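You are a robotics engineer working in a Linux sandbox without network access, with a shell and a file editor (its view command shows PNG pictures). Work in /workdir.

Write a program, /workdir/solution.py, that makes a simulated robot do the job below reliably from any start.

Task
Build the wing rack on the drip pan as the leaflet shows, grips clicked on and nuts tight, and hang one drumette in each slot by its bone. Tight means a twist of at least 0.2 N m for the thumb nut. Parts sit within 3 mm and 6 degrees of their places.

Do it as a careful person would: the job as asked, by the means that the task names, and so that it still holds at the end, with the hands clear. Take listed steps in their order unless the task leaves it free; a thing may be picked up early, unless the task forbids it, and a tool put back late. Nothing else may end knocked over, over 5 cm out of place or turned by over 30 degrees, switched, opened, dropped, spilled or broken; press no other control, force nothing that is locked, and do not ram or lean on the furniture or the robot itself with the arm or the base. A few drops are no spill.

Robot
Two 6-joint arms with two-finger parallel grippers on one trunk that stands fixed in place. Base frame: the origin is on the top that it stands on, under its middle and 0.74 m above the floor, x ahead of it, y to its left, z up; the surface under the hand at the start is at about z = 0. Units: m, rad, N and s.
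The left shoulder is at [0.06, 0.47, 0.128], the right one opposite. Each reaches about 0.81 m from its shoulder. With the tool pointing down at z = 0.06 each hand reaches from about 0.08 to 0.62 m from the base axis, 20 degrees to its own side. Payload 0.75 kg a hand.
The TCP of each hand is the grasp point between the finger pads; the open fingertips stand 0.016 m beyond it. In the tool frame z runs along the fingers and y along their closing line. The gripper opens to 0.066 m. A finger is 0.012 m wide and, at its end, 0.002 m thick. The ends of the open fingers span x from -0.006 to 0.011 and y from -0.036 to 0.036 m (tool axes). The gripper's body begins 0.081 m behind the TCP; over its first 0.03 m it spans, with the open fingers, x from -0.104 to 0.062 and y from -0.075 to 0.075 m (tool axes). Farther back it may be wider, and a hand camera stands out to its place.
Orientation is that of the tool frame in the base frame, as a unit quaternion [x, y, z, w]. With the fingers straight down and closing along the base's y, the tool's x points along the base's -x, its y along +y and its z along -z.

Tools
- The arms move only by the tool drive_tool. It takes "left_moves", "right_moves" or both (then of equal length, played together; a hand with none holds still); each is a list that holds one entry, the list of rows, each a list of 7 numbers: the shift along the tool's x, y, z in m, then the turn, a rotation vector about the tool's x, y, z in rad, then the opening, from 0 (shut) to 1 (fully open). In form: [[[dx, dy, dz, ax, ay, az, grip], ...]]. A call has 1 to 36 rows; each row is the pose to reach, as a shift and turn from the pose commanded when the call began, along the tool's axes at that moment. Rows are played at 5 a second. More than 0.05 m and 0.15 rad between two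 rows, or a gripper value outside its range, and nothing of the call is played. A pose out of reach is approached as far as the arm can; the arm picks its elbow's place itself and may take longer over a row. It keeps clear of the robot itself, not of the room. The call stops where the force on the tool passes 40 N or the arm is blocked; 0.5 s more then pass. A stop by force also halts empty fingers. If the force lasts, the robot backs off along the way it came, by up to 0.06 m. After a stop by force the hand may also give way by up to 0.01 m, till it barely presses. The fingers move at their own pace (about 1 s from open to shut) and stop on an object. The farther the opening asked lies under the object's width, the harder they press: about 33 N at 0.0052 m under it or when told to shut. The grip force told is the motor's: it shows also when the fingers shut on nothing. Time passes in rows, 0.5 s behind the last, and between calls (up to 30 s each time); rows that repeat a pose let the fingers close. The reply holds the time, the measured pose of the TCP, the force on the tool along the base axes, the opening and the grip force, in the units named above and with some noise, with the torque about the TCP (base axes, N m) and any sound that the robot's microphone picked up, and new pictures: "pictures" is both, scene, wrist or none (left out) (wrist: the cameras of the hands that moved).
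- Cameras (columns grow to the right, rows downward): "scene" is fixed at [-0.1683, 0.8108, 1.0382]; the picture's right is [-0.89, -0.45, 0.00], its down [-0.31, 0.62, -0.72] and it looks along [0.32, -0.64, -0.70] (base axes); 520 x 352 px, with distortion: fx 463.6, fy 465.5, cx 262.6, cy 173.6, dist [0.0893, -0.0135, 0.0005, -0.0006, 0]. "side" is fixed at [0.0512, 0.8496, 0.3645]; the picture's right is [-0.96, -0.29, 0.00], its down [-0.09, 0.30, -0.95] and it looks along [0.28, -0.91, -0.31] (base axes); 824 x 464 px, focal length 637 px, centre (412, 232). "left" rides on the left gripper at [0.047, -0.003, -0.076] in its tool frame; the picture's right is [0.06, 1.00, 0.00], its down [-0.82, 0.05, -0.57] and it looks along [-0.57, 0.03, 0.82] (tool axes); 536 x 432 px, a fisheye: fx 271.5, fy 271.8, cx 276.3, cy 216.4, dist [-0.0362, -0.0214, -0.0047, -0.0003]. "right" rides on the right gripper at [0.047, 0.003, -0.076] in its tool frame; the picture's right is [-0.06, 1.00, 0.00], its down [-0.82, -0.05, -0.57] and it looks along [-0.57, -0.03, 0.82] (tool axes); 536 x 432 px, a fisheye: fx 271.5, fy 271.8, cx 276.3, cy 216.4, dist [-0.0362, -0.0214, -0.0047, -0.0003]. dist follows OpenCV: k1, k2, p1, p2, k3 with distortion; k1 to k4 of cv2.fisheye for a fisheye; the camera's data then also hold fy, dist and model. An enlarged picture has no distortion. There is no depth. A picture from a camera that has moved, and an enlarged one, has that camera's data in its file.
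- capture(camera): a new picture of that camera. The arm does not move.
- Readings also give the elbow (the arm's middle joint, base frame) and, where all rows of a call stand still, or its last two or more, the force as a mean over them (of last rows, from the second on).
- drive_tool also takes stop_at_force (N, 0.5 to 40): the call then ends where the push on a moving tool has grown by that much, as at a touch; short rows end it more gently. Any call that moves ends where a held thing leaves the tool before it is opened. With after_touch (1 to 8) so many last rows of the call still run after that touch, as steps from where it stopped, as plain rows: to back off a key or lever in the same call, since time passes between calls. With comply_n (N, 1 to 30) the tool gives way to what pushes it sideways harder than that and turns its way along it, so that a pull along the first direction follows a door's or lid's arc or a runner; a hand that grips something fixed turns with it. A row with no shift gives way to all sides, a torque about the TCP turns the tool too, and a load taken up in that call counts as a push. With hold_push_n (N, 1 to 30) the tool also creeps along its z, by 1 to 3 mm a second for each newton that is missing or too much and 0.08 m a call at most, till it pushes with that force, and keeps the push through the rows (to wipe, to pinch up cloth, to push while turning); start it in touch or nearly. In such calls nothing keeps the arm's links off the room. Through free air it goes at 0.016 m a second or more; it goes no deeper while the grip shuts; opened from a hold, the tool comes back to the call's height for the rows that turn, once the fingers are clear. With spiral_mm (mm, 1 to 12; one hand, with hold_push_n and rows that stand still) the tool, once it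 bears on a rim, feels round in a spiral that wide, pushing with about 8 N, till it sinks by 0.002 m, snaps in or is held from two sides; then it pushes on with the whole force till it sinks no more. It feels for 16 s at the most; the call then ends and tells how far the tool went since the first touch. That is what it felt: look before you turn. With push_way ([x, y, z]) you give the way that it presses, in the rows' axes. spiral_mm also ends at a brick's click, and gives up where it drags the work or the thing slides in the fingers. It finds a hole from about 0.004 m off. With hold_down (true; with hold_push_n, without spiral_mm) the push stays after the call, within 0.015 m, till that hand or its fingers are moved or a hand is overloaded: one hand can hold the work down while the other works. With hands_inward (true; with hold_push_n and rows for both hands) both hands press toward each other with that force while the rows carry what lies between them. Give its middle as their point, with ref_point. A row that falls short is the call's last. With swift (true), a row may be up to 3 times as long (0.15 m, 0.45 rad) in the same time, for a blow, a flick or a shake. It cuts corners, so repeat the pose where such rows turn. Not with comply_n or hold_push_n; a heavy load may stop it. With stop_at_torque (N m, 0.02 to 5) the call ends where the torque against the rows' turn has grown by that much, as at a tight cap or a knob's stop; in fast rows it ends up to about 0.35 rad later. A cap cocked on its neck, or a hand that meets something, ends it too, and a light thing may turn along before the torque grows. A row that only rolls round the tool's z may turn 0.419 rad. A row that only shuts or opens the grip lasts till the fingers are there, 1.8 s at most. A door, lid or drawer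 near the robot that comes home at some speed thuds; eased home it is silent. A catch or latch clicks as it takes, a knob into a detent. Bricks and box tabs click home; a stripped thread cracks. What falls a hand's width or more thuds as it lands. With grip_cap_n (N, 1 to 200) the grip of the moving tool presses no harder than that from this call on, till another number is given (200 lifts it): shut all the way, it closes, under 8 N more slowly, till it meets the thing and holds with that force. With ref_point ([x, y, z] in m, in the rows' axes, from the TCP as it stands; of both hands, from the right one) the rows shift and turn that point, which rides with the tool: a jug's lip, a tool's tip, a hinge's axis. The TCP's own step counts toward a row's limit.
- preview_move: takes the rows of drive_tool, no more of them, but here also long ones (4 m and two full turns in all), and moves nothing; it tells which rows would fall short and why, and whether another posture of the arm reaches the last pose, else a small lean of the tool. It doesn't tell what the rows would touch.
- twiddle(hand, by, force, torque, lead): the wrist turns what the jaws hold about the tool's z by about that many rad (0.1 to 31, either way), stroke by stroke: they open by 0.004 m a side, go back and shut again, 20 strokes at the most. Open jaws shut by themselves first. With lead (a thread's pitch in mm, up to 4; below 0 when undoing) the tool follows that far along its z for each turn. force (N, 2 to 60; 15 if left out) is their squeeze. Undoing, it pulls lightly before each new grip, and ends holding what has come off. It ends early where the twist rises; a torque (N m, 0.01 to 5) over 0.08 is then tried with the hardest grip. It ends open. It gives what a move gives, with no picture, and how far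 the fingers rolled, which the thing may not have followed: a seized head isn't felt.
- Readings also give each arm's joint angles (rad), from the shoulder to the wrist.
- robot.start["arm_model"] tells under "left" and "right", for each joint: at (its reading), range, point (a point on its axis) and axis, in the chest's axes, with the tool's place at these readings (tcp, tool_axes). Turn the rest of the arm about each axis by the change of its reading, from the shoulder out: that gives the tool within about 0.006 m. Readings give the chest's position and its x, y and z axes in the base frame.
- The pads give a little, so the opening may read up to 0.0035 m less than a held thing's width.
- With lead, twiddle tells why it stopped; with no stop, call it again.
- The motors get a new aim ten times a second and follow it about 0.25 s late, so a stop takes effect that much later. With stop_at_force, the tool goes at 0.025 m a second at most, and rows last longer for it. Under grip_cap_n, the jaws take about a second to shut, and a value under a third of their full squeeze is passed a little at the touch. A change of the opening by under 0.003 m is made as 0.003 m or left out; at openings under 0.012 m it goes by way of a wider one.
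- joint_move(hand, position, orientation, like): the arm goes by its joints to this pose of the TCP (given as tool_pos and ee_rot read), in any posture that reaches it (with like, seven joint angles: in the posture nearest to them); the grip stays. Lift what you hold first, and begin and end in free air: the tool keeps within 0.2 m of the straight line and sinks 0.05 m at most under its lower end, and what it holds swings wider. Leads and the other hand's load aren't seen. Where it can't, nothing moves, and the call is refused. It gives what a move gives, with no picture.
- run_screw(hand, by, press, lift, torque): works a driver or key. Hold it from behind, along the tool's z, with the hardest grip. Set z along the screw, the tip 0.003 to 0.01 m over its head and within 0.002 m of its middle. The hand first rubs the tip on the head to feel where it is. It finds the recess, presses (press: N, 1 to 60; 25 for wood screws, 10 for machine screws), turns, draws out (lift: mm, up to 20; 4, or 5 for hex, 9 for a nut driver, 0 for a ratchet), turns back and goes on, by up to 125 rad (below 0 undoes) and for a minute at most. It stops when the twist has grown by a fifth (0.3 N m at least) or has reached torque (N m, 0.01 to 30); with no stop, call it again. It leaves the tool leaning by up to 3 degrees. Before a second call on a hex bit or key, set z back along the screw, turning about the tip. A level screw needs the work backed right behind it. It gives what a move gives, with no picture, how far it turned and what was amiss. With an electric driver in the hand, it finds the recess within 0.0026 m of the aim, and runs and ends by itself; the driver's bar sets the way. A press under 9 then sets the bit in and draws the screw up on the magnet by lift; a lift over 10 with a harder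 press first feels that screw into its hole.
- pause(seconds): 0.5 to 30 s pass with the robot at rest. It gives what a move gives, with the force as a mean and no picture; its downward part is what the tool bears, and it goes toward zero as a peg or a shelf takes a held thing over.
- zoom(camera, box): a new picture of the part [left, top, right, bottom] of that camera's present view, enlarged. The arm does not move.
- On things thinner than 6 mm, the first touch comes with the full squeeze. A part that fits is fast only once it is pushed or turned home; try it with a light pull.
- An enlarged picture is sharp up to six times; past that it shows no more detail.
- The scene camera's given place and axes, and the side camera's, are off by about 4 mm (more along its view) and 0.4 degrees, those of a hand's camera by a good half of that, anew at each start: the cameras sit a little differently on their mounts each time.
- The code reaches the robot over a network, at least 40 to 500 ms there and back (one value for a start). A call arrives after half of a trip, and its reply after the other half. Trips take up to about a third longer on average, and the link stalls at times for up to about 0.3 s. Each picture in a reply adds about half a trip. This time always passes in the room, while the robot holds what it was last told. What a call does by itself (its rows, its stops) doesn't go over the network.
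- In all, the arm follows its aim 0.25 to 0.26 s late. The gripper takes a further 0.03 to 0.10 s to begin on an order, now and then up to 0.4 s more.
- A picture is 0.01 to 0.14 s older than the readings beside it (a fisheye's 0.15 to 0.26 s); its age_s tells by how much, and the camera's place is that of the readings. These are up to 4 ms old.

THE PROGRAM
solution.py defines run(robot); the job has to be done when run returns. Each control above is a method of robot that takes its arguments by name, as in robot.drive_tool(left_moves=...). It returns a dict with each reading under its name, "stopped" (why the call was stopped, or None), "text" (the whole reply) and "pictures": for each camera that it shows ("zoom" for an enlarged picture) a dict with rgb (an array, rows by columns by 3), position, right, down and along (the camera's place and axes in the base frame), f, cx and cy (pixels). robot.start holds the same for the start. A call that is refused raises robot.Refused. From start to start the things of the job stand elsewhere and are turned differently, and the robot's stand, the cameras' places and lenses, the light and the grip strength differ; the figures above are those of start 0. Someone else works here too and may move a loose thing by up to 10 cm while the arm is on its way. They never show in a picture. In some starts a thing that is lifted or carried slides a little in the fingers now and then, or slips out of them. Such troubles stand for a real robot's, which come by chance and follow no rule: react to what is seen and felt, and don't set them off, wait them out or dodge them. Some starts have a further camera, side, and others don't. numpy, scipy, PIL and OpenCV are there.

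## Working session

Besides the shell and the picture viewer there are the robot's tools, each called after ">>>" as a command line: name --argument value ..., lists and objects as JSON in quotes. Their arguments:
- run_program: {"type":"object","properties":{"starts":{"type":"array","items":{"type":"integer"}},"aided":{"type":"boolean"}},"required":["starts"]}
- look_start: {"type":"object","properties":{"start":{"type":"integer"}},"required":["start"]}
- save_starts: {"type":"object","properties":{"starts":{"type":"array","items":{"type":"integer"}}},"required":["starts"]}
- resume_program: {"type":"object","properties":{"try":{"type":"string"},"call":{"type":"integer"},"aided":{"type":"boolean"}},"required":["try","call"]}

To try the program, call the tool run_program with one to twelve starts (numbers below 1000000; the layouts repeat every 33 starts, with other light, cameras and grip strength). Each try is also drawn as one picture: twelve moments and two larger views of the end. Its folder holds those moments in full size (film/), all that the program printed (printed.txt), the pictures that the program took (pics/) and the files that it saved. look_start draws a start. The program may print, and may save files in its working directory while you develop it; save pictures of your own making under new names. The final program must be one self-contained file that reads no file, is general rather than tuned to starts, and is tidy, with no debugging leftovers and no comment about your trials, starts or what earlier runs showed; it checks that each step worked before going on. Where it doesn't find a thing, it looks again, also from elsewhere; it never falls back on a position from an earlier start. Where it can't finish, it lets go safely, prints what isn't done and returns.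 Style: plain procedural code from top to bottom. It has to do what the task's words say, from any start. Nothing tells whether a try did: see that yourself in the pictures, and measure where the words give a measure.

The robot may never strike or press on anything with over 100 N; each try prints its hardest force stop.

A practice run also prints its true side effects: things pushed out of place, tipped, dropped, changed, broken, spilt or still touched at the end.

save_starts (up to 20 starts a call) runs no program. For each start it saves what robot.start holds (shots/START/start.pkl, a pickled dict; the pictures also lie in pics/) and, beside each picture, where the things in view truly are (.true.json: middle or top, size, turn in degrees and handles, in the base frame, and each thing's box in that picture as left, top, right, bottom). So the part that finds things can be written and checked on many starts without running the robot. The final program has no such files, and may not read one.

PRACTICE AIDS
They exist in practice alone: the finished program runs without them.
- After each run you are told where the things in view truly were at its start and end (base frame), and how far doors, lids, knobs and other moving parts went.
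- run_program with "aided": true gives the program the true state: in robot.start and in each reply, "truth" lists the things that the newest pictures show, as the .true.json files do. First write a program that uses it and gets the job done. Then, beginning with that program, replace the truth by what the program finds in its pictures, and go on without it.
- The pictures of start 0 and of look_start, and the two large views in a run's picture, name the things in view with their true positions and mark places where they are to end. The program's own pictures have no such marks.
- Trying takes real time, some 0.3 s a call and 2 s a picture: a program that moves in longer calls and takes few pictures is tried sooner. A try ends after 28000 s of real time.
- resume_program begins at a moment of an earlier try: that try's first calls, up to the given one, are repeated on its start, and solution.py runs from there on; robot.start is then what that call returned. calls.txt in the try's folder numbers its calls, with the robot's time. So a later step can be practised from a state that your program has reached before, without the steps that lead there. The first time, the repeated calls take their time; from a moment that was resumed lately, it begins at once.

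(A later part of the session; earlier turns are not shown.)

```bash
cd /workdir && cat src/20_shapes.py src/30_vision.py
```

```text
# ---------------------------------------------------------------- shapes of the parts
# A shape is a table of edge points and a list of convex solids. Sizes are written in mm.
# Each edge point lies between two faces, its side and its cap; its cue tells how the colour
# changes from the cap outward.

POINT, ALONG, SIDE, CAP, CUE = (slice(k, k + 3) for k in range(0, 15, 3))
RADIUS, KIND, FINE = 15, 16, 17
SHARP, SMOOTH, MARKED = 0, 1, 2   # cue only as an outline; shows only as an outline; cue from any side
ANY, DARKER, BRIGHTER = (0, 0, 0), (-0.4, -0.4, -0.2), (0.4, 0.4, 0.2)
WARMER, GREENER, LESS_RED = (1.6, 0, -1.0), (0, 0.8, 0.2), (-1.0, 1.0, 0)


def edge_points(points, side, cap, cue=ANY, radius=0.0, kind=SHARP, fine=False):
    side, cap = (unit(np.broadcast_to(normal, np.shape(points))) for normal in (side, cap))
    rest = np.tile([*cue, radius * MM, kind, fine], (len(points), 1))
    return np.hstack([(points - radius * (side + cap)) * MM, unit(np.cross(cap, side)), side, cap, rest])


def line(a, b, side, cap, step, **style):
    a, b = np.array(a, float), np.array(b, float)
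    count = max(1, round(norm(b - a) / step))
    return edge_points(a + (np.arange(count)[:, None] + 0.5) / count * (b - a), side, cap, **style)


def outward_and_up(pair, outward):
    return pair[0] * outward + pair[1] * UP


def loop(corners, z, step, side=(1, 0), cap=(0, 1), closed=True, **style):
    """A level polygon, counterclockwise; side and cap are given as (outward, upward)."""
    corners = np.c_[corners, np.full(len(corners), z)]
    pairs = list(zip(corners, np.roll(corners, -1, 0)))[:None if closed else -1]
    return np.vstack([line(a, b, *(outward_and_up(face, unit(np.cross(b - a, UP))) for face in (side, cap)),
                           step, **style) for a, b in pairs])


def circle(r, z, count, side=(1, 0), cap=(0, 1), **style):
    angles = (np.arange(count) + 0.5) / count * 2 * np.pi
    outward = np.c_[np.cos(angles), np.sin(angles), np.zeros(count)]
    return edge_points(r * outward + z * UP, outward_and_up(side, outward), outward_and_up(cap, outward), **style)


def rectangle(x, y, corner=0.0):
    signs = ((1, -1), (1, 1), (-1, 1), (-1, -1))
    arcs = np.linspace(-np.pi / 2, 0, 5 if corner else 1)
    return [(sx * (x - corner) + corner * np.cos(a + k * np.pi / 2), sy * (y - corner) + corner * np.sin(a + k * np.pi / 2))
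            for k, (sx, sy) in enumerate(signs) for a in arcs]


def prism(corners, *heights):
    return np.array([(x, y, z) for x, y in corners for z in heights], float)


def lathe(profile, count=32):
    angles = np.arange(count) / count * 2 * np.pi
    return np.array([(r * np.cos(a), r * np.sin(a), z) for r, z in profile for a in angles])


def body_edges(points, step, sharp=True, **style):
    """The edges of the convex body round these points."""
    hull, rows = ConvexHull(points), []
    for face, others in enumerate(hull.neighbors):
        for other in others[others > face]:
            side, cap = hull.equations[face, :3], hull.equations[other, :3]
            if side @ cap < 0.99999:
                a, b = points[np.intersect1d(hull.simplices[face], hull.simplices[other])]
                rows.append(line(a, b, side, cap, step, kind=SHARP if sharp and side @ cap < 0.5 else SMOOTH, **style))
    return np.vstack(rows)


def shifted(edges, shift=(0, 0, 0), angle=0.0):
    edges = edges.copy()
    edges[:, :12] = (edges[:, :12].reshape(-1, 4, 3) @ spin(angle).T).reshape(-1, 12)
    edges[:, POINT] += np.array(shift) * MM
    return edges


def both_ends(edges):
    edges = np.vstack(edges)
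    return np.vstack([edges, shifted(edges, angle=np.pi)])


def make_shape(edges, bodies=()):
    """bulk holds a few points all over the shape, for judging clearances."""
    edges = np.vstack(edges)
    bodies = [np.array(body) * MM for body in bodies]
    solids = [np.unique(ConvexHull(body).equations.round(7), axis=0) for body in bodies]
    balls = [(body.mean(0), np.linalg.norm(body - body.mean(0), axis=1).max() + MM) for body in bodies]
    points = np.vstack(bodies + [edges[:, POINT]])
    bulk = points[np.unique((points / (5 * MM)).round(), axis=0, return_index=True)[1]]
    return dict(edges=edges, solids=solids, balls=balls, bulk=bulk, size=np.linalg.norm(bulk, axis=1).max())


def square(half):
    return rectangle(half, half)


def box(x, y, z):
    return np.array([(a, b, c) for a in x for b in y for c in z], float)


SOCKET_X, SOCKET_TOP, RIB_Y, RIB_TOP, TAB_TOP, RING_TOP, PAN_FLOOR = 136.0, 38.0, 98.0, 26.5, 15.6, 12.3, 4.0
GRIP_HEIGHT, CUP_HEIGHT, SHOULDER, STUD_TOP, NUT_HEIGHT = 18.7, 28.0, 106.0, 124.0, 17.0
PLATE_TOP, HANDLE_TOP, SLOT_PITCH, SLOT_END, SLOT_SEAT, PLATE_EDGE = 4.0, 20.0, 42.0, 24.0, 29.7, 51.0
KNOB_FOOT, KNOB_TOP = 67.5, 84.0
INWARD, SLOPE_IN, UNDERSIDE = (-1, 0), (-1, 1), (0, -1)


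def pan_shape():
    hole = dict(cue=DARKER, kind=MARKED, fine=True)
    socket = np.vstack([loop(square(12.45), SOCKET_TOP, 3), loop(square(9.86), SOCKET_TOP, 3, SLOPE_IN, fine=True),
                        loop(square(8.3), SOCKET_TOP - 2.4, 3, INWARD, SLOPE_IN, **hole)])
    tab = loop([(36, 88), (36, 108), (-36, 108), (-36, 88)], TAB_TOP, 4, closed=False, cue=WARMER, radius=0.5, kind=SMOOTH)
    rib = np.vstack([loop(rectangle(24, 1), RIB_TOP, 4, (1, 1), fine=True),
                     loop(rectangle(24, 2), RIB_TOP - 1.5, 4, (1, 0), (1, 1), **hole)])
    edges = [loop(rectangle(154.6, 84.5, 14), 19.7, 6, cue=WARMER, radius=1, kind=SMOOTH),
             both_ends([shifted(socket, (SOCKET_X, 0, 0)), tab, shifted(rib, (0, RIB_Y, 0))]),
             circle(28.1, RING_TOP, 40, cue=DARKER, kind=MARKED), circle(25, RING_TOP, 40, SLOPE_IN, fine=True),
             circle(23.5, RING_TOP - 1.5, 40, INWARD, SLOPE_IN, **hole)]
    bodies = [prism(square(12.45), 0, SOCKET_TOP - 3) + (SOCKET_X, 0, 0), box((-35, 35), (84, 107), (12, TAB_TOP - 0.5))]
    return make_shape(edges, [body * (side, side, 1) for body in bodies for side in (1, -1)])


def grip_shape():
    body = prism(rectangle(30.9, 9.15), 0, 13.5)
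    cap, style = rectangle(33, 9.05, 3.2), dict(cue=LESS_RED, radius=3, kind=SMOOTH)
    return make_shape([loop(cap, GRIP_HEIGHT, 2, **style), loop(cap, 12.2, 2, cap=UNDERSIDE, **style),
                       body_edges(body, 2, cue=LESS_RED)],
                      [prism(rectangle(32, 8.1), 13, GRIP_HEIGHT - 1), body])


def cup_shape():
    wall = lathe([(22.5, 0), (22.5, CUP_HEIGHT)], 48)
    sides = body_edges(wall, 3)
    return make_shape([circle(22.5, CUP_HEIGHT, 60), circle(19.55, CUP_HEIGHT, 60, INWARD),
                       circle(22.5, 0, 60, cap=UNDERSIDE), sides[sides[:, KIND] == SMOOTH]], [wall])


def post_shape():
    shaft, stud = prism(square(8), 0, SHOULDER), lathe([(3, SHOULDER + 1), (3, STUD_TOP - 1), (2.1, STUD_TOP)], 16)
    corner = line([8, 8, 2], [8, 8, SHOULDER - 2], [1, 0, 0], [0, 1, 0], 3, radius=0.3, kind=SMOOTH)
    return make_shape([loop(square(8), SHOULDER, 1.5), loop(square(8), 0, 1.5, cap=UNDERSIDE),
                       body_edges(stud, 1.5, sharp=False), circle(2.1, STUD_TOP, 16, (1, 1), fine=True)]
                      + [shifted(corner, angle=k * np.pi / 2) for k in range(4)], [shaft, stud])


def nut_shape():
    return make_shape([circle(13.1, NUT_HEIGHT, 48, cue=BRIGHTER), circle(13.1, 5.5, 48, cap=UNDERSIDE, cue=BRIGHTER),
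                       circle(3.1, NUT_HEIGHT, 20, INWARD, cue=DARKER, kind=MARKED, fine=True)],
                      [lathe([(10, 0), (13.1, 5.5), (13.1, NUT_HEIGHT)], 16)])


def plate_shape():
    end, edge, mouth = 149, PLATE_EDGE, PLATE_EDGE - 7
    corners, teeth = [(end, SLOT_END), (end, mouth), (end - 5, edge)], [end]
    for x in (2.5 - np.arange(6)) * SLOT_PITCH:
        corners += [(x + 10.9, edge), (x + 5.9, mouth), (x + 5.9, SLOT_END),
                    (x - 5.9, SLOT_END), (x - 5.9, mouth), (x - 10.9, edge)]
        teeth += [x + 5.9, x - 5.9]
    corners += [(5 - end, edge), (-end, mouth), (-end, -SLOT_END)]
    hole = shifted(circle(4, PLATE_TOP, 20, INWARD, cue=DARKER, kind=MARKED), (SOCKET_X, 0, 0))
    bodies = [prism(rectangle(59.3, 2.4), 0, HANDLE_TOP), prism(rectangle(end, SLOT_END), 0, PLATE_TOP - 1)]
    bodies += [box(pair, (2 - edge, edge - 2), (0, PLATE_TOP - 1)) for pair in np.reshape(teeth + [-end], (-1, 2))]
    return make_shape([both_ends([loop(corners, PLATE_TOP, 4, closed=False), hole]),
                       loop(rectangle(59.3, 2.4), HANDLE_TOP, 3.3)], bodies)


def drumette_shape(yaw=None):
    """Meat and knuckle are oval, their long axis at this yaw; without one, round."""
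    def oval(rings, count):
        sizes = [((a + b) / 2, (a + b) / 2, z) if yaw is None else (a, b, z) for a, b, z in rings]
        return np.vstack([lathe([(1, 1)], count) * size for size in sizes]) @ spin(yaw or 0).T

    meat = oval([(10, 9.5, 0), (15.1, 13.7, 4.2), (17.2, 16, 10), (18.1, 16.8, 20), (16.1, 14.4, 31.5), (11.7, 11, 40.6), (6, 5.6, 48)], 20)
    knob = oval([(4.5, 4.5, KNOB_FOOT), (8.2, 8.3, 69.3), (9, 8.4, 71.3), (10, 8.2, 75), (9.4, 7.7, 80), (6.7, 5.5, 83.2), (2.5, 2, KNOB_TOP)], 24)
    neck = lathe([(4.7, 48), (4.3, KNOB_FOOT)], 16)
    return make_shape([body_edges(meat, 5, sharp=False, cue=GREENER), body_edges(neck, 2.5, sharp=False),
                       body_edges(knob, 1.5, sharp=False)], [meat, neck, knob])


def leaflet_shape():
    """The leaflet on its stand: its outline, its darkest drawing, and the walls behind and beside it."""
    face = np.vstack([loop(rectangle(152.5, 211), 0, 12, cue=DARKER),
                      shifted(loop(rectangle(27.5, 49.5, 4), 0, 4, cue=BRIGHTER, kind=MARKED), (-107, -98.5, 0))])
    face = shifted(face, (152.5, 0, 0))
    face[:, :12] = (face[:, :12].reshape(-1, 4, 3) @ turn([0, -60 * DEG, 0]).T).reshape(-1, 12)
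    stand = np.array([(x, y, z) for x, z in ((0, -3), (153, 262), (200, 262), (200, -3)) for y in (-211, 211)], float)
    return make_shape([shifted(face, (0, 0, 3))], [stand, box((200, 300), (-800, 800), (0, 700)), box((-700, 300), (-790, -690), (0, 700))])


def plain_shape(*bodies):
    """Something that only stands in the way."""
    return make_shape([body_edges(body, 12) for body in bodies], bodies)


@lru_cache(maxsize=None)
def fingers_shape(width):
    """Both fingers in the tool frame, at an opening in whole mm."""
    sections = ((16, (-2.1, 8), 1.5), (-38, (-19, 19), 25), (-60, (-27, 24), 32), (-81, (-22, 26), 36))
    finger = np.vstack([box(xs, (0, thickness), [z]) for z, xs, thickness in sections])
    knuckle = box((0, 26), (5, 30), (-46, -81))
    return plain_shape(*((body + (0, width / 2, 0)) * (1, side, 1) for body in (finger, knuckle) for side in (1, -1)))


HAND_BODY = plain_shape(box((-32, 26), (-76, 76), (-74, -110)), box((-105, -25), (-25, 25), (-90, -150)),
                        box((20, 63), (-9, 9), (-65, -98)), lathe([(30, -110), (46, -140), (46, -230)], 8))
SHAPES = dict(pan=pan_shape(), grip=grip_shape(), cup=cup_shape(), post=post_shape(), plate=plate_shape(),
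              nut=nut_shape(), drumette=drumette_shape(), leaflet=leaflet_shape(),
              board=plain_shape(box((-234, 66), (-54, 54), (-8, 0)), *(prism(square(13), 0, 20) + (x, 0, 0) for x in (-44, 44))),
              rest=plain_shape(box((-150, 150), (-54, 54), (-20, -1))))
OVAL_DRUMETTES = [drumette_shape(yaw * DEG) for yaw in range(0, 180, 30)]
PAN_BULK = plain_shape(box((-155, 155), (-85, 85), (0, 20)), box((-36, 36), (-108, 108), (12, 33)))
# ---------------------------------------------------------------- fitting shapes to pictures

SHAKE = spread(0.3, 0.4, 0.08, 0.12)   # what the calibrated arm model misses from one pose to the next


def make_view(hand, picture):
    """A picture with what is needed to compare it with the beliefs."""
    arm = ARM[hand]
    joints = {h: read_joints(h) for h in HANDS}
    joints[hand] = solve_joints(hand, compose(camera_pose(picture), inverse(arm["given_mount"])), joints[hand])
    lens = {key: picture[key] for key in arm["lens"] if key in picture}
    image = cv2.GaussianBlur(picture["rgb"].astype(np.float32), (0, 0), 0.7)
    return dict(hand=hand, lens=lens, image=image, joints=joints, opening={h: opening(h) for h in HANDS})


def twists_of(pos, rot):
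    """How small changes of a pose, given along the axes rot, move things in the base frame."""
    return np.block([[rot, skew(pos) @ rot], [np.zeros((3, 3)), rot]])


def locate(estimate, view, hand):
    """An estimate's pose when the view was taken, and a list of (estimate, twists) that move it."""
    if not hand:
        return estimate["value"], [(estimate, twists_of(estimate["value"][0], np.eye(3)))]
    offsets = ARM[hand]["offsets"]
    pos, rot, axes, points = forward(hand, view["joints"][hand] + offsets["value"])
    moves = [(offsets, jacobian(axes, points, np.zeros(3)))]
    if hand == view["hand"] and "shake" in view:
        moves.append((view["shake"], twists_of(pos, np.eye(3))))
        pos, rot = nudged((pos, rot), view["shake"]["value"])
    pose = compose((pos, rot), estimate["value"])
    return pose, moves + [(estimate, twists_of(pose[0], rot))]


def eye(view):
    return locate(ARM[view["hand"]]["mount"], view, view["hand"])[0]


def project(view, points, camera=None):
    pos, rot = camera or eye(view)
    return to_pixels(view["lens"], (points - pos) @ rot)


def solids_of(thing, pose, shape):
    """A shape's solids in the base frame, as (thing, planes, middle, radius)."""
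    found = []
    for planes, (middle, radius) in zip(shape["solids"], shape["balls"]):
        normals = planes[:, :3] @ pose[1].T
        found.append((thing, np.c_[normals, planes[:, 3] - normals @ pose[0]], pose[0] + pose[1] @ middle, radius))
    return found


def blockers(view):
    """The convex solids that may hide something in this view."""
    placed = [(thing, locate(thing, view, thing["hand"])[0], thing["shape"]) for thing in THINGS if thing["value"] is not None]
    for hand in HANDS:
        pose = forward(hand, view["joints"][hand] + ARM[hand]["offsets"]["value"])[:2]
        placed.append((None, pose, fingers_shape(round(view["opening"][hand] / MM))))
        if hand != view["hand"]:
            placed.append((None, pose, HAND_BODY))
    return [solid for one in placed + [(None, *fixture) for fixture in FIXTURES] for solid in solids_of(*one)]


def hidden(points, camera, solids, owner=None):
    result = np.zeros(len(points), bool)
    if not solids:
        return result
    middles, radii = np.array([solid[2] for solid in solids]) - camera, np.array([solid[3] for solid in solids])
    near = (middles ** 2).sum(1) - (unit(points - camera) @ middles.T).clip(0) ** 2 < radii ** 2
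    for k in np.flatnonzero(near.any(0)):
        (thing, planes), some = solids[k][:2], points[near[:, k]]
        outside = some @ planes[:, :3].T + planes[:, 3] + (0.5 * MM if owner and thing is owner else -0.7 * MM)
        rate = (camera - some) @ planes[:, :3].T
        at = -outside / np.where(np.abs(rate) < 1e-12, 1e-12, rate)
        enter = np.where(rate < 0, at, 0).max(1).clip(0, None)
        leave = np.where(rate >= 0, at, 1).min(1).clip(None, 1)
        result[near[:, k]] |= enter < leave
    return result


def in_picture(view, pixels, margin=4):
    height, width = view["image"].shape[:2]
    inside = ((pixels > margin) & (pixels < [width - 1 - margin, height - 1 - margin])).all(-1)
    if view["lens"].get("model") == "fisheye":
        inside &= np.hypot(pixels[..., 0] - view["lens"]["cx"], pixels[..., 1] - view["lens"]["cy"]) < 255
    return inside


def expected_edges(view, thing, solids):
    """The edge points of a thing that should show: its own coordinates, pixels, normals and colour cues."""
    edges = thing["shape"]["edges"]
    pos, rot = locate(thing, view, thing["hand"])[0]
    camera = eye(view)
    sight = unit((camera[0] - pos) @ rot - edges[:, POINT])
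    side, cap = (sight * edges[:, SIDE]).sum(1), (sight * edges[:, CAP]).sum(1)
    outline = side * cap < 0
    shows = np.where(edges[:, KIND] == SMOOTH, outline, np.maximum(side, cap) > 0.05)
    if view["lens"]["f"] < 400:
        shows &= edges[:, FINE] == 0
    edges, outline = edges[shows], outline[shows]
    outward = unit(np.cross(edges[:, ALONG], sight[shows])) * np.sign(cap[shows])[:, None]
    own = edges[:, POINT] + edges[:, [RADIUS]] * outward
    points = own @ rot.T + pos
    pixels = project(view, points, camera)
    along = project(view, points + 1e-4 * edges[:, ALONG] @ rot.T, camera) - pixels
    normals = unit(along[:, ::-1] * [-1, 1])
    away = project(view, points + 1e-4 * outward @ rot.T, camera) - pixels
    normals *= np.sign((away * normals).sum(1))[:, None]
    keep = in_picture(view, pixels) & (np.abs((sight[shows] * edges[:, ALONG]).sum(1)) < 0.97)
    keep[keep] = ~hidden(points[keep], camera[0], solids, thing)
    cues = edges[:, CUE] * (outline | (edges[:, KIND] == MARKED))[:, None]
    return own[keep], pixels[keep], normals[keep], cues[keep]


def sample(image, pixels):
    pixels = pixels.astype(np.float32)
    return cv2.remap(image, pixels[..., 0], pixels[..., 1], cv2.INTER_LINEAR, borderMode=cv2.BORDER_REPLICATE)


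def edge_peaks(view, pixels, normals, cues, span):
    """Strength and exact place of the edges found along each normal, within span pixels."""
    steps = np.arange(-span - 2, span + 3)
    line = pixels[:, None] + steps[None, :, None] * normals[:, None]
    along = (normals[:, ::-1] * [-1, 1])[:, None]
    profile = sum(sample(view["image"], line + k * along) for k in (-2.6, -1.3, 0, 1.3, 2.6)) / 5
    window = np.ones((1, 9), np.uint8)
    level = cv2.dilate(profile, window) + cv2.erode(profile, window) + 24
    slope = (profile[:, 2:] - profile[:, :-2]) / level[:, 1:-1]
    score = np.where(cues.any(1)[:, None], (slope * cues[:, None]).sum(2), np.sqrt((slope ** 2).mean(2)))
    before, here, after = score[:, :-2], score[:, 1:-1], score[:, 2:]
    strength = np.where((here >= before) & (here > after) & (here > 0.012), here / (np.abs(here) + 0.04), 0)
    return strength, steps[2:-2] + np.clip(0.5 * (before - after) / (before - 2 * here + after - 1e-9), -0.5, 0.5)


def best_shift(slopes, strength, centre, weight):
    """Annealed random search for the step, in standard deviations, that lays most points on edges."""
    count, size = strength.shape
    _, gains, ways = np.linalg.svd(slopes / np.sqrt(count), full_matrices=False)
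    used = max(1, min(10, int((gains > 0.4).sum())))
    gains, ways = gains[:used], ways[:used]
    moves, centre = (ways @ slopes.T).astype(np.float32), ways @ centre
    tries = centre + RANDOM.standard_normal((2400, used))
    tries[0] = 0
    width = max(1.0, norm(gains) / 3)
    for width in list(np.geomspace(width, 0.9, int(np.log(width / 0.9) * 4) + 3)) + [0.9]:
        table = np.zeros(strength.shape, np.float32)
        for k in range(-int(2.5 * width), int(2.5 * width) + 1):
            table = np.maximum(table, np.roll(strength, k, 1) * np.float32(np.exp(-0.5 * (k / width) ** 2)))
        table[:, [0, -1]] = 0
        at = np.clip((tries.astype(np.float32) @ moves + size / 2).astype(np.int32), 0, size - 1)
        score = table.ravel()[at + np.arange(count) * size] @ weight - 0.5 * ((tries - centre) ** 2).sum(1)
        best = tries[np.argsort(-score)[:70]]
        scatter = RANDOM.standard_normal((70 * 13, used)) / np.sqrt(4 + used * (gains / width) ** 2)
        tries = np.vstack([best, np.repeat(best, 13, 0) + scatter * RANDOM.uniform(0.3, 1.5, (70 * 13, 1))])
    return best[0] @ ways


def compare(views, things, solids, columns):
    """For each view and thing: the expected edges, and how far each moves with every estimated number."""
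    found = []
    for view, blocking in zip(views, solids):
        camera, camera_moves = locate(ARM[view["hand"]]["mount"], view, view["hand"])
        for number, thing in enumerate(things):
            own, pixels, normals, cues = expected_edges(view, thing, blocking)
            if not len(own):
                continue
            (pos, rot), moves = locate(thing, view, thing["hand"])
            points = own @ rot.T + pos
            rate = np.stack([((project(view, points + 1e-5 * axis, camera) - pixels) * normals).sum(1) * 1e5
                             for axis in np.eye(3)], 1)
            twists = np.zeros((6, len(BELIEF["cov"])))
            for sign, movers in ((1, moves), (-1, camera_moves)):
                for estimate, twist in movers:
                    twists[:, estimate["index"]] += sign * twist
            slopes = np.c_[rate, np.cross(points, rate)] @ twists[:, columns]
            found.append(dict(view=view, number=number, pixels=pixels, normals=normals, cues=cues, slopes=slopes))
    return found


def fit(views, things, need=None):
    """Fit things to views. Returns each one's share of edges found; the beliefs change only if all have their need."""
    kept = len(BELIEF["estimates"]), len(BELIEF["cov"])
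    shakes = {}
    for view in views:
        key = view["hand"], tuple(view["joints"][view["hand"]].round(3))
        view["shake"] = shakes[key] = shakes.get(key) or new_estimate(SHAKE, value=np.zeros(6))
    hands = sorted({view["hand"] for view in views} | {thing["hand"] for thing in things if thing["hand"]})
    active = list(things) + list(shakes.values()) + [ARM[hand][part] for hand in hands for part in ("offsets", "mount")]
    columns = np.concatenate([estimate["index"] for estimate in active])
    before = [estimate["value"] for estimate in active]
    root = np.linalg.cholesky(BELIEF["cov"][np.ix_(columns, columns)])
    shift, information = np.zeros(len(columns)), np.eye(len(columns))
    shares, counts = np.zeros(len(things)), np.zeros(len(things))
    for width in (None, None, 2.0, 1.3, 1.0):
        if width != 1.3:
            solids = [blockers(view) for view in views]
        found = compare(views, things, solids, columns)
        if not found:
            break
        slopes = np.vstack([item["slopes"] for item in found]) @ root
        number = np.concatenate([np.full(len(item["pixels"]), item["number"]) for item in found])
        reach = np.percentile(np.linalg.norm(slopes, axis=1), 80)
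        span = 5 if width else int(np.clip(3 * reach, 6, 70))
        peaks = [edge_peaks(item["view"], item["pixels"], item["normals"], item["cues"], span) for item in found]
        strength, place = (np.vstack(part) for part in zip(*peaks))
        counts = np.bincount(number, minlength=len(things))
        if width is None:
            weight = np.minimum(0.4, 50 / counts[number]).astype(np.float32)
            shift = shift + best_shift(slopes, strength, -shift, weight)
        else:
            step, rows = np.zeros(len(columns)), np.arange(len(slopes))
            for _ in range(3):
                near = strength * np.exp(-0.5 * ((place - (slopes @ step)[:, None]) / width) ** 2)
                pick = near.argmax(1)
                weight = near[rows, pick] * np.minimum(2.0, 150 / counts[number])
                information = np.eye(len(columns)) + slopes.T @ (slopes * weight[:, None])
                step = np.linalg.solve(information, slopes.T @ (weight * place[rows, pick]) - shift)
            shift = shift + step
            shares = np.bincount(number, near[rows, pick], len(things)) / np.maximum(counts, 25)
        steps = np.split(root @ shift, np.cumsum([len(estimate["index"]) for estimate in active]))
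        for estimate, value, step in zip(active, before, steps):
            estimate["value"] = nudged(value, step)
    for estimate, value in zip(active, before):
        estimate["value"] = value
    if need is not None and (shares >= need).all():
        gain = np.linalg.solve(root, BELIEF["cov"][columns]).T
        for estimate in BELIEF["estimates"]:
            if estimate["value"] is not None:
                estimate["value"] = nudged(estimate["value"], gain[estimate["index"]] @ shift)
        BELIEF["cov"] = BELIEF["cov"] - gain @ (np.eye(len(columns)) - np.linalg.inv(information)) @ gain.T
    for view in views:
        del view["shake"]
    del BELIEF["estimates"][kept[0]:]
    BELIEF["cov"] = BELIEF["cov"][:kept[1], :kept[1]].copy()
    return shares
```

```bash
cd /workdir && cat src/40_motion.py src/45_setup.py
```

```text
# ---------------------------------------------------------------- moving an arm
# Poses are true poses. Each is turned into the command that makes the soft, sticky joints stop there.

STIFFNESS = np.array([43.0, 265, 227, 10, 37, 10.4])           # N m per rad
SAG = np.array([0, 3.0, 3.0, 15, 12, 0]) * 1e-3                # rad per N m of the arm's own weight
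PLAY = np.array([3.2, 10.5, 6.5, 1.2, 1.2, 5.0]) * 1e-3         # rad lost to friction
FULL_OPENING = 0.066


class Trouble(Exception):
    """A step did not work; it may be tried again."""


class Lost(Trouble):
    def __init__(self, thing):
        super().__init__(f"a {thing['name']} is not where it was")
        self.thing = thing


def call(control, **arguments):
    reply = getattr(LINK["robot"], control)(**arguments)
    if "left_tool_pos" in reply:
        LINK["reading"] = reply
    LINK["heard"] = LINK.get("heard", "") + str(reply.get("heard") or "")
    return reply


def held_by(hand):
    return next((thing for thing in THINGS if thing["hand"] == hand), None)


def aim_of(hand):
    """The true pose that the hand was last sent to."""
    return forward(hand, ARM[hand]["joints"] + ARM[hand]["offsets"]["value"])[:2]


def raised(pose, height):
    return pose[0] + height * UP, pose[1]


def command_for(hand, push=None):
    """The pose to command for the wanted joint angles, pushing with this force."""
    arm = ARM[hand]
    push = arm["push"] if push is None else push
    pos, rot, axes, points = forward(hand, arm["joints"] + arm["offsets"]["value"])
    wrist = pos - WRIST_TO_TCP * rot[:, 2]
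    weights = ((1, 7.8, 0.3 * points[1] + 0.7 * points[2]), (2, 7.2, 0.37 * points[2] + 0.63 * wrist),
               (4, 7.0, wrist + 0.09 * rot[:, 2]))
    torque = sum(weight * jacobian(axes, points, at)[2] * (np.arange(6) <= last) for last, weight, at in weights)
    extra = SAG * torque + PLAY * arm["way"] + arm["bias"] + push @ jacobian(axes, points, pos)[:3] / STIFFNESS
    return forward(hand, arm["joints"] + extra)[:2]


def take_stock(hand):
    """After a call that ended on its own: go on from where the hand is."""
    arm = ARM[hand]
    arm.update(joints=read_joints(hand), command=read_pose(hand), way=np.zeros(6), bias=np.zeros(6),
               push=np.zeros(3), in_step=False)


def get_in_step(hand):
    """Give the command anew in the base frame, since rows only tell changes. The hand must be free."""
    if not ARM[hand]["in_step"]:
        pos, rot = command_for(hand)
        call("joint_move", hand=hand, position=pos.tolist(), orientation=Rotation.from_matrix(rot).as_quat().tolist())
        ARM[hand].update(command=(pos, rot), in_step=True)


def play(hand, commands, **options):
    arm, rows, last = ARM[hand], [], ARM[hand]["command"]
    for pos, rot in commands:
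        shift, twist = pos - last[0], turn_vector(rot @ last[1].T)
        count = int(max(norm(shift) / 0.049, norm(twist) / 0.148)) + 1
        rows += [nudged(last, np.r_[shift, twist] * (k + 1) / count) for k in range(count)]
        last = pos, rot
    for first in range(0, len(rows), 36):
        steps = [compose(inverse(arm["command"]), pose) for pose in rows[first:first + 36]]
        moves = [[*shift.tolist(), *turn_vector(twist).tolist(), arm["grip"]] for shift, twist in steps]
        reply = call("drive_tool", **{hand + "_moves": [moves]}, **options)
        arm["command"] = rows[first:first + 36][-1]
        if reply["stopped"]:
            take_stock(hand)
            raise Trouble(f"the {hand} hand was stopped: {reply['stopped']}")
    return reply


def follow(hand, poses, rest=0, **options):
    arm, commands = ARM[hand], []
    for pose in poses:
        joints = solve_joints(hand, pose, arm["joints"] + arm["offsets"]["value"]) - arm["offsets"]["value"]
        arm["way"] = np.clip(arm["way"] + (joints - arm["joints"]) / 0.002, -1, 1)
        arm["joints"] = joints
        commands.append(command_for(hand))
    return play(hand, commands + commands[-1:] * rest, **options)


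def between(hand, start, end, step, ease=False):
    """Poses on the straight way, turning the way round that the wrist can."""
    (yaw, lean), (end_yaw, end_lean) = yaw_and_lean(start[1]), yaw_and_lean(end[1])
    swing = wrap((end_yaw - roll_of(hand, end)) - (yaw - roll_of(hand, start)))
    change = roll_of(hand, end) - roll_of(hand, start) + swing
    angle = np.hypot(change, norm(end_lean - lean))
    count = int(max(norm(end[0] - start[0]) / step, angle / min(0.14, 8 * step))) + 1
    shares = list(np.arange(1, count + 1) / count)
    if ease:
        shares[-1:] = 1 - np.array([0.45, 0.15, 0]) / count
    return [within_reach(hand, (start[0] + share * (end[0] - start[0]),
                                turn(lean + share * (end_lean - lean)) @ pointing_down(yaw + share * change)))
            for share in shares]


def move(hand, pose, step=0.012, rest=0):
    return follow(hand, between(hand, aim_of(hand), pose, step, ease=step > 0.005), rest)


def settle(hand, tolerance=1.2 * MM, height=3 * MM, tip=None, roll=0.009):
    """Correct until the tip (a point in the tool frame) is this near its aim.

    The heavy joints stick, so the last millimetres sideways are made up with the wrist.
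    """
    arm, tip = ARM[hand], np.zeros(3) if tip is None else tip
    for attempt in range(8):
        joints = read_joints(hand)
        pos, rot, axes, points = forward(hand, joints + arm["offsets"]["value"])
        rates, error = jacobian(axes, points, pos + rot @ tip)[:3], arm["joints"] - joints
        miss = rates @ error
        stretch = jacobian(axes, points, pos - WRIST_TO_TCP * rot[:, 2])[:2, 1:3] @ error[1:3]
        heavy = abs(miss[2]) > height or norm(stretch) > 3 * MM
        step = error * [abs(error[0]) > 0.004, heavy, heavy, 0, 0, abs(error[5]) > roll]
        if abs(miss[2]) < height and norm(miss[:2]) < tolerance and (attempt > 2 or not step.any()):
            break
        arm["way"] = np.where(np.abs(step) > 0.002, np.sign(step), arm["way"])
        step *= 0.8
        step[3:5] = np.linalg.lstsq(rates[:2, 3:5], (miss - rates @ step)[:2], rcond=0.05)[0]
        step[3:5] *= 0.6 + 0.4 * ramp(norm(step[3:5]), 0.005, 0.015)
        arm["bias"] = np.clip(arm["bias"] + step, -0.025, 0.025)
        play(hand, [command_for(hand)] * 2)
    return miss


def press(hand, force):
    """Build up a downward push from where the hand is aimed, or take it back."""
    start, end = ARM[hand]["push"], -force * UP
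    ARM[hand]["push"], rows = end, int(norm(end - start) / 4) + 1
    if norm(end - start):
        play(hand, [command_for(hand, start + min(row / rows, 1) * (end - start)) for row in range(1, rows + 2)])


def set_grip(hand, width, **options):
    ARM[hand]["grip"] = float(np.clip(width / FULL_OPENING, 0, 1))
    return play(hand, [ARM[hand]["command"]], **options)


def roll(hand, angle, width, step=0.41, **options):
    """Set the opening, then roll the tool about its own axis. Tells whether it came all the way."""
    arm = ARM[hand]
    arm["grip"] = width / FULL_OPENING
    rows = [[0, 0, 0, 0, 0, float(part), arm["grip"]] for part in np.linspace(0, angle, int(abs(angle) / step) + 2)]
    stopped = call("drive_tool", **{hand + "_moves": [rows]}, **options)["stopped"]
    arm.update(joints=arm["joints"] + [0, 0, 0, 0, 0, angle], command=turned_by(arm["command"], angle))
    if stopped:
        take_stock(hand)
    return not stopped


# ---------------------------------------------------------------- keeping clear

def gap_to(points, shape):
    return min((points @ planes[:, :3].T + planes[:, 3]).max(1).min() for planes in shape["solids"])


def surroundings(hand, ignore=(), alone=False):
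    """What this hand may run into, as (pose, shape)."""
    found = [(pose_of(thing), thing["shape"]) for thing in THINGS
             if thing["value"] is not None and thing["hand"] != hand and not any(thing is one for one in ignore)]
    return found + FIXTURES + [(tool_pose(other(hand)), shape) for shape in (HAND_BODY, fingers_shape(66)) if not alone]


def least_gap(parts, things, enough=0.03):
    """The least gap between two lists of (pose, shape)."""
    least = enough
    for (pos, rot), shape in parts:
        points = shape["bulk"] @ rot.T + pos
        low, high = points.min(0) - least, points.max(0) + least
        for (at, axes), solid in things:
            if norm(np.clip(at, low, high) - at) < solid["size"]:
                near = solid["bulk"] @ axes.T + at
                if (near.min(0) < high).all() and (near.max(0) > low).all():
                    least = min(least, gap_to((near - pos) @ rot, shape), gap_to((points - at) @ axes, solid))
    return least


def clearance(pose, width, things, load=None, enough=0.03):
    """The least gap between the hand at this pose, with its load (pose in the hand, shape), and the things."""
    parts = [(pose, HAND_BODY)] + ([] if width is None else [(pose, fingers_shape(round(width / MM)))])
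    return least_gap(parts + ([(compose(pose, load[0]), load[1])] if load else []), things, enough)


def can_reach(hand, pose, spare=0.0):
    return spare_reach(hand, pose) >= spare and abs(roll_of(hand, pose)) < 160 * DEG


def travel(hand, goal, rest=2):
    """Go to a pose in free air, as high over the things as need be."""
    arm, thing = ARM[hand], held_by(hand)
    start, goal, things = aim_of(hand), within_reach(hand, goal), surroundings(hand)
    load, width = thing and (thing["value"], thing["shape"]), opening(hand)
    hang = -((thing["shape"]["bulk"] @ thing["value"][1].T + thing["value"][0]) @ start[1].T)[:, 2].min() if thing else 0.02
    lowest = max(hang, 0.02) + (0.11 if norm(flat(goal[0] - start[0])) > 0.08 else 0)
    step, routes = 0.025 if thing else 0.04, []
    ends = [clearance(pose, width, things, load) for pose in (start, goal)]
    for height in lowest + np.arange(0, 0.25, 0.03):
        over = [within_reach(hand, raised(pose, max(0, height - pose[0][2]))) for pose in (start, goal)]
        stops = [start] + [pose for pose, end in zip(over, (start, goal)) if pose[0][2] > end[0][2] + MM] + [goal]
        legs = list(zip(stops, stops[1:]))
        short = max(min(0.025, *(gap + 0.25 * norm(pose[0] - end[0]) for gap, end in zip(ends, (start, goal))))
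                    - clearance(pose, width, things, load) for a, b in legs for pose in between(hand, a, b, 0.03))
        routes.append((short, height, legs))
        if short < 4 * MM:
            break
    legs = min(routes, key=lambda route: route[0] + 0.02 * route[1])[2]
    arm["bias"] = np.zeros(6)
    follow(hand, [pose for a, b in legs for pose in between(hand, a, b, step, ease=True)], rest)
    get_in_step(hand)


def park(hand):
    """Rest the hand beside its own shoulder, out of the other's way."""
    place = np.array([0.3, 0.45 * side_of(hand), 0.27])
    if norm(aim_of(hand)[0] - place) > 0.05:
        travel(hand, (place, pointing_down(0)), rest=0)


# ---------------------------------------------------------------- taking pictures

def viewpoint(hand, point, yaw, distance, pitch, off):
    """The tool pose whose camera sees the point so far off the fingers' direction."""
    rot = pointing_down(yaw, pitch)
    camera = point - distance * rot @ [-np.sin(off), 0, np.cos(off)]
    return camera - rot @ ARM[hand]["mount"]["value"][0], rot


def wide_view(hand):
    return make_view(hand, call("capture", camera=hand)["pictures"][hand])


def close_view(hand, points, margin=12):
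    """An enlarged picture of these points, or the whole one if they spread too far."""
    arm = ARM[hand]
    pos, rot = compose(tool_pose(hand), arm["mount"]["value"])
    pixels = to_pixels(arm["lens"], (np.array(points) - pos) @ rot)
    middle, half = (pixels.max(0) + pixels.min(0)) / 2, np.maximum(np.ptp(pixels, axis=0) / 2 + margin, 36)
    corners = np.clip([middle - half, middle + half], 0, arm["size"])
    if half.max() > 150 or np.ptp(corners, axis=0).min() < 30:
        return wide_view(hand)
    return make_view(hand, call("zoom", camera=hand, box=corners.astype(int).ravel().tolist())["pictures"]["zoom"])
def set_up(robot):
    start = robot.start
    LINK.update(robot=robot, reading=start)
    BELIEF.update(cov=np.zeros((0, 0)), estimates=[])
    THINGS.clear()
    chest, level = np.array(start["chest position"]), np.eye(3)
    for hand in HANDS:
        given, picture = start["arm_model"][hand], start["pictures"][hand]
        model = dict(at=np.array(given["at"])[JOINTS], axis=unit(np.array(given["axis"])[JOINTS]),
                     point=np.array(given["point"])[JOINTS] + chest, tcp=np.array(given["tcp"]) + chest,
                     rot=orthonormal(np.array(given["tool_axes"]).T), range=np.array(given["range"])[JOINTS].T)
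        mount = compose(inverse(read_pose(hand)), camera_pose(picture))
        ARM[hand] = dict(model=model, given_mount=mount, grip=1.0, table=[], size=picture["rgb"].shape[1::-1],
                         lens={key: picture[key] for key in ("f", "fy", "cx", "cy", "dist", "model")},
                         offsets=new_estimate([0.02, 0.015, 0.02, 0.035, 0.04, 0.035], value=np.zeros(6)),
                         mount=new_estimate(spread(2.5, 2.5, 0.3, 0.3), value=mount))
        take_stock(hand)
    for name, count in dict(pan=1, leaflet=1, grip=2, cup=1, post=2, plate=1, nut=2, drumette=12).items():
        for _ in range(count):
            new_thing(name, SHAPES[name])
    pole = plain_shape(lathe([(50, 0), (50, 45), (24, 110)], 12), lathe([(24, 0), (24, 700)], 12))
    base = plain_shape(lathe([(110, 0), (110, 20), (65, 80), (65, 170)], 12))
    FIXTURES[:] = [((np.zeros(3), level), pole)] + [((flat(shoulder(hand)), level), base) for hand in HANDS]
```

```bash
cd /workdir && cat src/50_find.py
```

```text
# ---------------------------------------------------------------- finding things

CELL = 2.5 * MM
TABLE = np.stack(np.meshgrid(np.arange(-0.1, 0.72, CELL), np.arange(-0.7, 0.7, CELL), 0.0, indexing="ij"), -1)[:, :, 0]


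def free_of_hands(view):
    """Which pixels show the table and its things, rather than the robot, the leaflet or the lens's rim."""
    if "free" not in view:
        height, width = view["image"].shape[:2]
        pixels = np.stack(np.meshgrid(np.arange(2, width, 4), np.arange(2, height, 4)), -1)
        pos, rot = eye(view)
        rays = to_rays(view["lens"], pixels.reshape(-1, 2)) @ rot.T
        ends = pos + rays * ((pos[2] - 0.01) / np.maximum(-rays[:, [2]], 0.1))
        solids = [solid for solid in blockers(view) if solid[0] is None or solid[0]["name"] == "leaflet"]
        free = ~hidden(ends, pos, solids).reshape(pixels.shape[:2]) & in_picture(view, pixels)
        view["free"] = cv2.resize(cv2.erode(free.astype(np.float32), np.ones((3, 3))), (width, height))
    return view["free"]


def colours(view):
    """Lightness, redness and blueness of every pixel, as logarithms."""
    logs = np.log(view["image"] + 8)
    return np.dstack([logs[..., 1], logs[..., 0] - logs[..., 1], logs[..., 2] - logs[..., 1]])


def learn_table_colour(view):
    usable = colours(view)[(free_of_hands(view) > 0.5) & (view["image"].max(2) < 250)]
    ARM[view["hand"]]["table"].append(np.median(usable[usable[:, 0] > np.percentile(usable[:, 0], 65)], axis=0))


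def tint_of(name, view):
    """How much each pixel looks like this kind, by its colour relative to the bare table."""
    relative = colours(view) - np.median(ARM[view["hand"]]["table"], axis=0)
    return TINTS[name](*np.moveaxis(relative, 2, 0)).astype(np.float32)


TINTS = dict(
    pan=lambda light, red, blue: ramp(light, -0.2, -0.5) * ramp(blue - red, -0.05, 0.1),
    grip=lambda light, red, blue: ramp(red, 0.45, 0.7) * ramp(red + blue, 0.25, 0.5),
    nut=lambda light, red, blue: ramp(light, -0.7, -1.1) * ramp(red - blue, 0.45, 0.25),
    drumette=lambda light, red, blue: ramp(red, 0.2, 0.35) * ramp(red + blue, -0.25, -0.1) * ramp(red + blue, 0.5, 0.3))
BLOTS = dict(pan=(10, 154, 84, 24), grip=(14, 32, 9, 8), nut=(14, 11, 11, 8), drumette=(27, 14, 14, 12))


def sight_weights(view, height):
    """How well the view shows each cell of the table's grid at this height, and at which pixel."""
    points, camera = TABLE + height * UP, eye(view)
    pixels = project(view, points, camera)
    way = camera[0] - points
    distance = np.linalg.norm(way, axis=2)
    weight = (way[..., 2] / distance).clip(0) ** 4 / np.maximum(distance / 0.3, 0.7)
    return (weight * (sample(free_of_hands(view), pixels) > 0.5) * in_picture(view, pixels)).astype(np.float32), pixels


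def peaks(score, yaws, count, apart):
    """The best cells of a score map, as (score, position, yaw)."""
    score, found = score.copy(), []
    for _ in range(count):
        at = np.unravel_index(score.argmax(), score.shape)
        found.append((score[at], TABLE[at], yaws[at]))
        score[np.linalg.norm(TABLE - TABLE[at], axis=2) < apart] = -1
    return found


def blot_scores(name, views, yaws):
    """For each cell, how well a blot of this thing's colour and size fits there, and at which yaw."""
    height, length, width, border = np.array(BLOTS[name]) * MM
    total, weights = 0, 0.03
    for view in views:
        weight, pixels = sight_weights(view, height)
        total, weights = total + weight * (2 * sample(tint_of(name, view), pixels) - 1), weights + weight
    half = int((np.hypot(length, width) + border) / CELL) + 1
    grid, scores = np.stack(np.mgrid[-half:half + 1, -half:half + 1], -1) * CELL, []
    for yaw in yaws:
        outside = (np.abs(grid @ spin(yaw)[:2, :2]) - (length, width)).max(2)
        core, rim = outside < 0, (outside > CELL) & (outside < CELL + border)
        pattern = 0.6 * core / core.sum() - 0.4 * rim / rim.sum()
        scores.append(cv2.filter2D(total / weights, -1, pattern.astype(np.float32), borderType=cv2.BORDER_CONSTANT))
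    return np.max(scores, 0), np.array(yaws)[np.argmax(scores, 0)]


def slopes_of(view):
    if "slopes" not in view:
        logs = cv2.GaussianBlur(np.log(view["image"] + 12), (0, 0), 0.8)
        view["slopes"] = [cv2.Sobel(logs, -1, dx, 1 - dx, scale=1 / 8) for dx in (1, 0)]
    return view["slopes"]


def outline_scores(name, views, yaws, height, allowed):
    """For each allowed cell, how well this thing's edges show if it stands there, and at which yaw."""
    shape, block = SHAPES[name], 14
    sights = [sight_weights(view, height + 0.02)[0] for view in views]
    best, best_yaw = np.full(allowed.shape, -1.0), np.zeros(allowed.shape)
    for i, j in np.unique(np.argwhere(allowed) // block, axis=0) * block:
        cells = np.s_[i:i + block, j:j + block]
        places = TABLE[cells].reshape(-1, 3) + height * UP
        ranking = np.argsort([-sight[cells].mean() for sight in sights])
        for yaw in yaws:
            probe = dict(shape=shape, value=(places.mean(0), spin(yaw)), hand=None)
            total, count = 0, 20
            for view in (views[k] for k in ranking[:4]):
                own, _, normals, cues = expected_edges(view, probe, solids_of(probe, probe["value"], shape))
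                if len(own):
                    pick = np.linspace(0, len(own) - 1, min(len(own), 70)).astype(int)
                    pixels = project(view, places[:, None] + own[pick] @ spin(yaw).T)
                    seen = sample(free_of_hands(view), pixels) * in_picture(view, pixels)
                    (dx, dy), (nx, ny) = (sample(slope, pixels) for slope in slopes_of(view)), normals[pick].T[..., None]
                    across, along = dx * nx + dy * ny, np.abs(dx * ny - dy * nx).mean(2)
                    across = np.where(cues[pick].any(1), (across * cues[pick]).sum(2), np.abs(across).mean(2)).clip(0)
                    total, count = total + (seen * (across - along) / (across + along + 0.03)).sum(1), count + seen.sum(1)
            score = (total / count + np.zeros(len(places))).reshape(best[cells].shape)
            best_yaw[cells] = np.where(score > best[cells], yaw, best_yaw[cells])
            best[cells] = np.maximum(score, best[cells])
    return np.where(allowed, best, -1), best_yaw


def area(x, y):
    return (TABLE[..., 0] > x[0]) & (TABLE[..., 0] < x[1]) & (TABLE[..., 1] > y[0]) & (TABLE[..., 1] < y[1])


def named(name):
    return [thing for thing in THINGS if thing["name"] == name]


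# half sizes of the patch round each kind in which no other thing's middle can stand
FOOTPRINTS = dict(pan=(160, 92), grip=(36, 14), cup=(26, 26), post=(20, 20), plate=(150, 52), nut=(18, 18),
                  drumette=(26, 26), leaflet=(112, 220))
# per kind: the height it stands at, how unsure that, its lean and yaw are, its yaws, its least score and share of edges
STANDING = dict(pan=(0, 0.2, 0.1, 4, range(-40, 41, 4), 0.5, 0.3), leaflet=(0, 1, 0.3, 0.5, [0], 0.25, 0.4),
                grip=(5, 4, 4, 6, range(0, 180, 10), 0.55, 0.33), cup=(0, 0.5, 0.2, 0, [0], 0.25, 0.33),
                post=(8, 1, 0.7, 5, [0], 0.15, 0.36), plate=(20, 1.5, 0.3, 2, range(-12, 13, 4), 0.25, 0.4),
                nut=(5, 4, 3, 0, [0], 0.4, 0.4), drumette=(5, 1.5, 1.5, 10, [0], 0.2, 0.3))


def unclaimed(thing):
    """The cells where this thing may stand, given where the others are."""
    free = area((-0.07, 0.69), (-0.68, 0.68))
    for (pos, _), shape in FIXTURES[:3]:
        free &= np.linalg.norm(TABLE - pos, axis=2) > shape["bulk"][:, 0].max() + 0.008
    for one in THINGS:
        if one is not thing and one["value"] is not None and not one["hand"] and one["name"] in FOOTPRINTS:
            if one["name"] != "pan" or thing["name"] in ("cup", "nut"):
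                middle = spot_on(one, 0.1 if one["name"] == "leaflet" else 0)
                free &= (np.abs((TABLE - middle) @ spin(heading(one)))[..., :2] > np.array(FOOTPRINTS[one["name"]]) * MM).any(2)
    return free


def best_views(views, point, count):
    def worth(view):
        camera = eye(view)
        pixels = project(view, point + 0.025 * np.array([[1, 0, 0], [-1, 0, 0], [0, 1, 0], [0, -1, 0], [0, 0, 1]]), camera)
        seen = sample(free_of_hands(view), pixels[None])[0] * in_picture(view, pixels)
        return seen.mean() ** 2 * unit(camera[0] - point)[2] / norm(camera[0] - point)
    return [view for view in sorted(views, key=worth, reverse=True)[:count] if worth(view) > 0]


def spot(things, views, region):
    """Find things of one kind in these views. Returns those that were not found."""
    name, missing = things[0]["name"], list(things)
    height, z, lean, turned, yaws, least_score, least_share = STANDING[name]
    for thing in things:
        thing.update(value=None, hand=None, shape=SHAPES[name])
    allowed, yaws = region & unclaimed(things[0]), np.array(yaws) * DEG
    if name in BLOTS:
        score, best_yaws = blot_scores(name, views, yaws)
    else:
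        score, best_yaws = outline_scores(name, views, yaws, height * MM, allowed)

    def share_at(pos, yaw, need=None):
        set_thing(missing[0], (pos + height * MM * UP, spin(yaw)), spread(25 if name == "pan" else 5, z, turned, lean))
        share = fit(best_views(views, pos + 0.02 * UP, 3), missing[:1], need)[0]
        if need is None or share < need:
            missing[0]["value"] = None
        return share

    guesses = [guess for guess in peaks(np.where(allowed, score, -1), best_yaws, len(things) + 3, 0.026) if guess[0] > least_score]
    if name not in BLOTS:
        guesses.sort(key=lambda guess: -guess[0] - share_at(*guess[1:]))
    for _, pos, yaw in guesses:
        if missing and unclaimed(missing[0])[tuple(((pos - TABLE[0, 0])[:2] / CELL).round().astype(int))]:
            if share_at(pos, yaw, least_share) >= least_share:
                missing.pop(0)
    return missing


def looks_right(view, thing):
    """Whether a thing's colour shows where it is believed to be."""
    if thing["name"] not in ("grip", "nut", "drumette"):
        return True
    height, length, width, _ = np.array(BLOTS[thing["name"]]) * MM
    points = np.array([spot_on(thing, x * length, y * width, height) for x in (-0.7, -0.35, 0.35, 0.7) for y in (-0.5, 0, 0.5)])
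    pixels, solids = project(view, points), [solid for solid in blockers(view) if solid[0] is not thing]
    seen = in_picture(view, pixels) & ~hidden(points, eye(view)[0], solids)
    return seen.sum() < 3 or sample(tint_of(thing["name"], view), pixels[None])[0, seen].mean() > 0.4


def look_from(hand, point, yaw, distance=0.3, pitch=0.0, off=10 * DEG):
    """A picture of this point, from farther away if the hand would come near something."""
    things = surroundings(hand)
    for extra in np.arange(0, 0.2, 0.02):
        pose = within_reach(hand, viewpoint(hand, np.array(point, float), yaw, distance + extra, pitch, off))
        if clearance(pose, FULL_OPENING, things, enough=0.05) > 0.04:
            break
    travel(hand, pose)
    return wide_view(hand)


def calibrate(hand):
    """Learn this arm's joint offsets from views of the pan from several sides. Returns the views."""
    pan, toward, views, good = named("pan")[0], -90 * DEG * side_of(hand), [], 0
    for yaw, pitch, distance, along, across in CALIBRATION_VIEWS * 2:
        centre = np.array([0.33, 0, 0]) if pan["value"] is None else pan["value"][0]
        views.append(look_from(hand, centre + [along, across * side_of(hand), 0], yaw * toward, distance, pitch * DEG))
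        learn_table_colour(views[-1])
        if pan["value"] is not None and fit(views[-1:], [pan], 0.3)[0] >= 0.3 or not spot([pan], views[-1:], area((0.1, 0.6), (-0.3, 0.3))):
            good += 1
        if good == len(CALIBRATION_VIEWS):
            return views
    raise Trouble("the pan is not to be seen")


CALIBRATION_VIEWS = [(0.5, 0, 0.33, -0.03, 0.03), (0.9, 15, 0.26, -0.04, 0.03), (1.7, 0, 0.24, 0.0, 0.05),
                     (1.2, 25, 0.2, 0.08, 0.02), (0.0, 15, 0.24, 0.0, 0.05), (-0.6, -10, 0.24, -0.08, 0.05),
                     (0.6, -15, 0.2, -0.1, 0.04), (0.2, 20, 0.27, 0.03, 0.03)]
SURVEY_VIEWS = [(0.47, 0.24, 0, 15), (0.33, 0.25, 0, 0), (0.18, 0.22, 0, 0), (0.03, 0.2, 0, 0), (0.3, 0.38, -90, 0), (0.42, 0.42, 0, 0)]


def survey():
    """Calibrate both arms and find what is to be seen from above."""
    views, pan = [], named("pan")[0]
    for hand in HANDS:
        park(hand)
    for hand in ("right", "left"):
        views += calibrate(hand)
        for x, y, yaw, pitch in SURVEY_VIEWS:
            views.append(look_from(hand, (x, y * side_of(hand), 0), yaw * side_of(hand) * DEG, 0.32, pitch * DEG))
            fit(views[-1:], [pan], 0.35)
        park(hand)
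    x, y, _ = pan["value"][0]
    everywhere = area((-1, 1), (-1, 1))
    for name, region in (("leaflet", area((x + 0.14, x + 0.34), (y - 0.12, y + 0.12))), ("grip", everywhere), ("drumette", everywhere),
                         ("plate", area((0.15, 0.5), (y + 0.12, y + 0.32))), ("post", area((0.15, 0.62), (y - 0.33, y - 0.1))),
                         ("nut", everywhere), ("cup", everywhere)):
        for view in views:
            view.pop("free", None)
        note(name, "missing", len(spot(named(name), views, region)), [(t["value"][0] * 1000, round(heading(t) / DEG)) for t in named(name) if t["value"] is not None])
    for thing in THINGS:
        if thing["value"] is None and thing["name"] not in ("leaflet", "drumette"):
            find_again(thing)
    near, far = sorted((post["value"][0] for post in named("post")), key=lambda pos: pos[0])
    FIXTURES.append((((near + far) / 2, spin(bearing(far - near))), SHAPES["board"]))
    FIXTURES.append((named("plate")[0]["value"], SHAPES["rest"]))


def around(point, radius):
    return np.linalg.norm(TABLE - flat(point), axis=2) < radius


def find_again(thing):
    """Search for a thing round the place where it was last, then all over the table."""
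    if thing["value"] is not None:
        centre = flat(pose_of(thing)[0])
        hand = min(HANDS, key=lambda hand: norm(centre - shoulder(hand)) + (held_by(hand) is not None))
        thing["value"] = thing["hand"] = None
        park(other(hand))
        views, yaw = [], bearing(centre - shoulder(hand))
        for ahead, swing in ((0.03, 0), (-0.06, 0), (0, 1.3), (0, -1.3)):
            views.append(look_from(hand, centre + spin(yaw) @ [ahead, 0, 0], yaw + swing, 0.28, 10 * DEG))
            if len(views) > 1 and not spot([thing], views, around(centre, 0.14)):
                return
    if spot([thing], look_all_over(), around(np.zeros(3), 1)):
        raise Trouble(f"a {thing['name']} is not to be seen")


def look_all_over():
    views = []
    for hand in HANDS:
        park(other(hand))
        for x, y, yaw, pitch in SURVEY_VIEWS + [(0.38, 0.03, -60, 15), (0.15, 0.03, -60, 0)]:
            target = np.array([x, y * side_of(hand), 0]) + RANDOM.uniform(-0.03, 0.03, 3) * [1, 1, 0]
            views.append(look_from(hand, target, yaw * side_of(hand) * DEG, 0.32, pitch * DEG))
    return views
```

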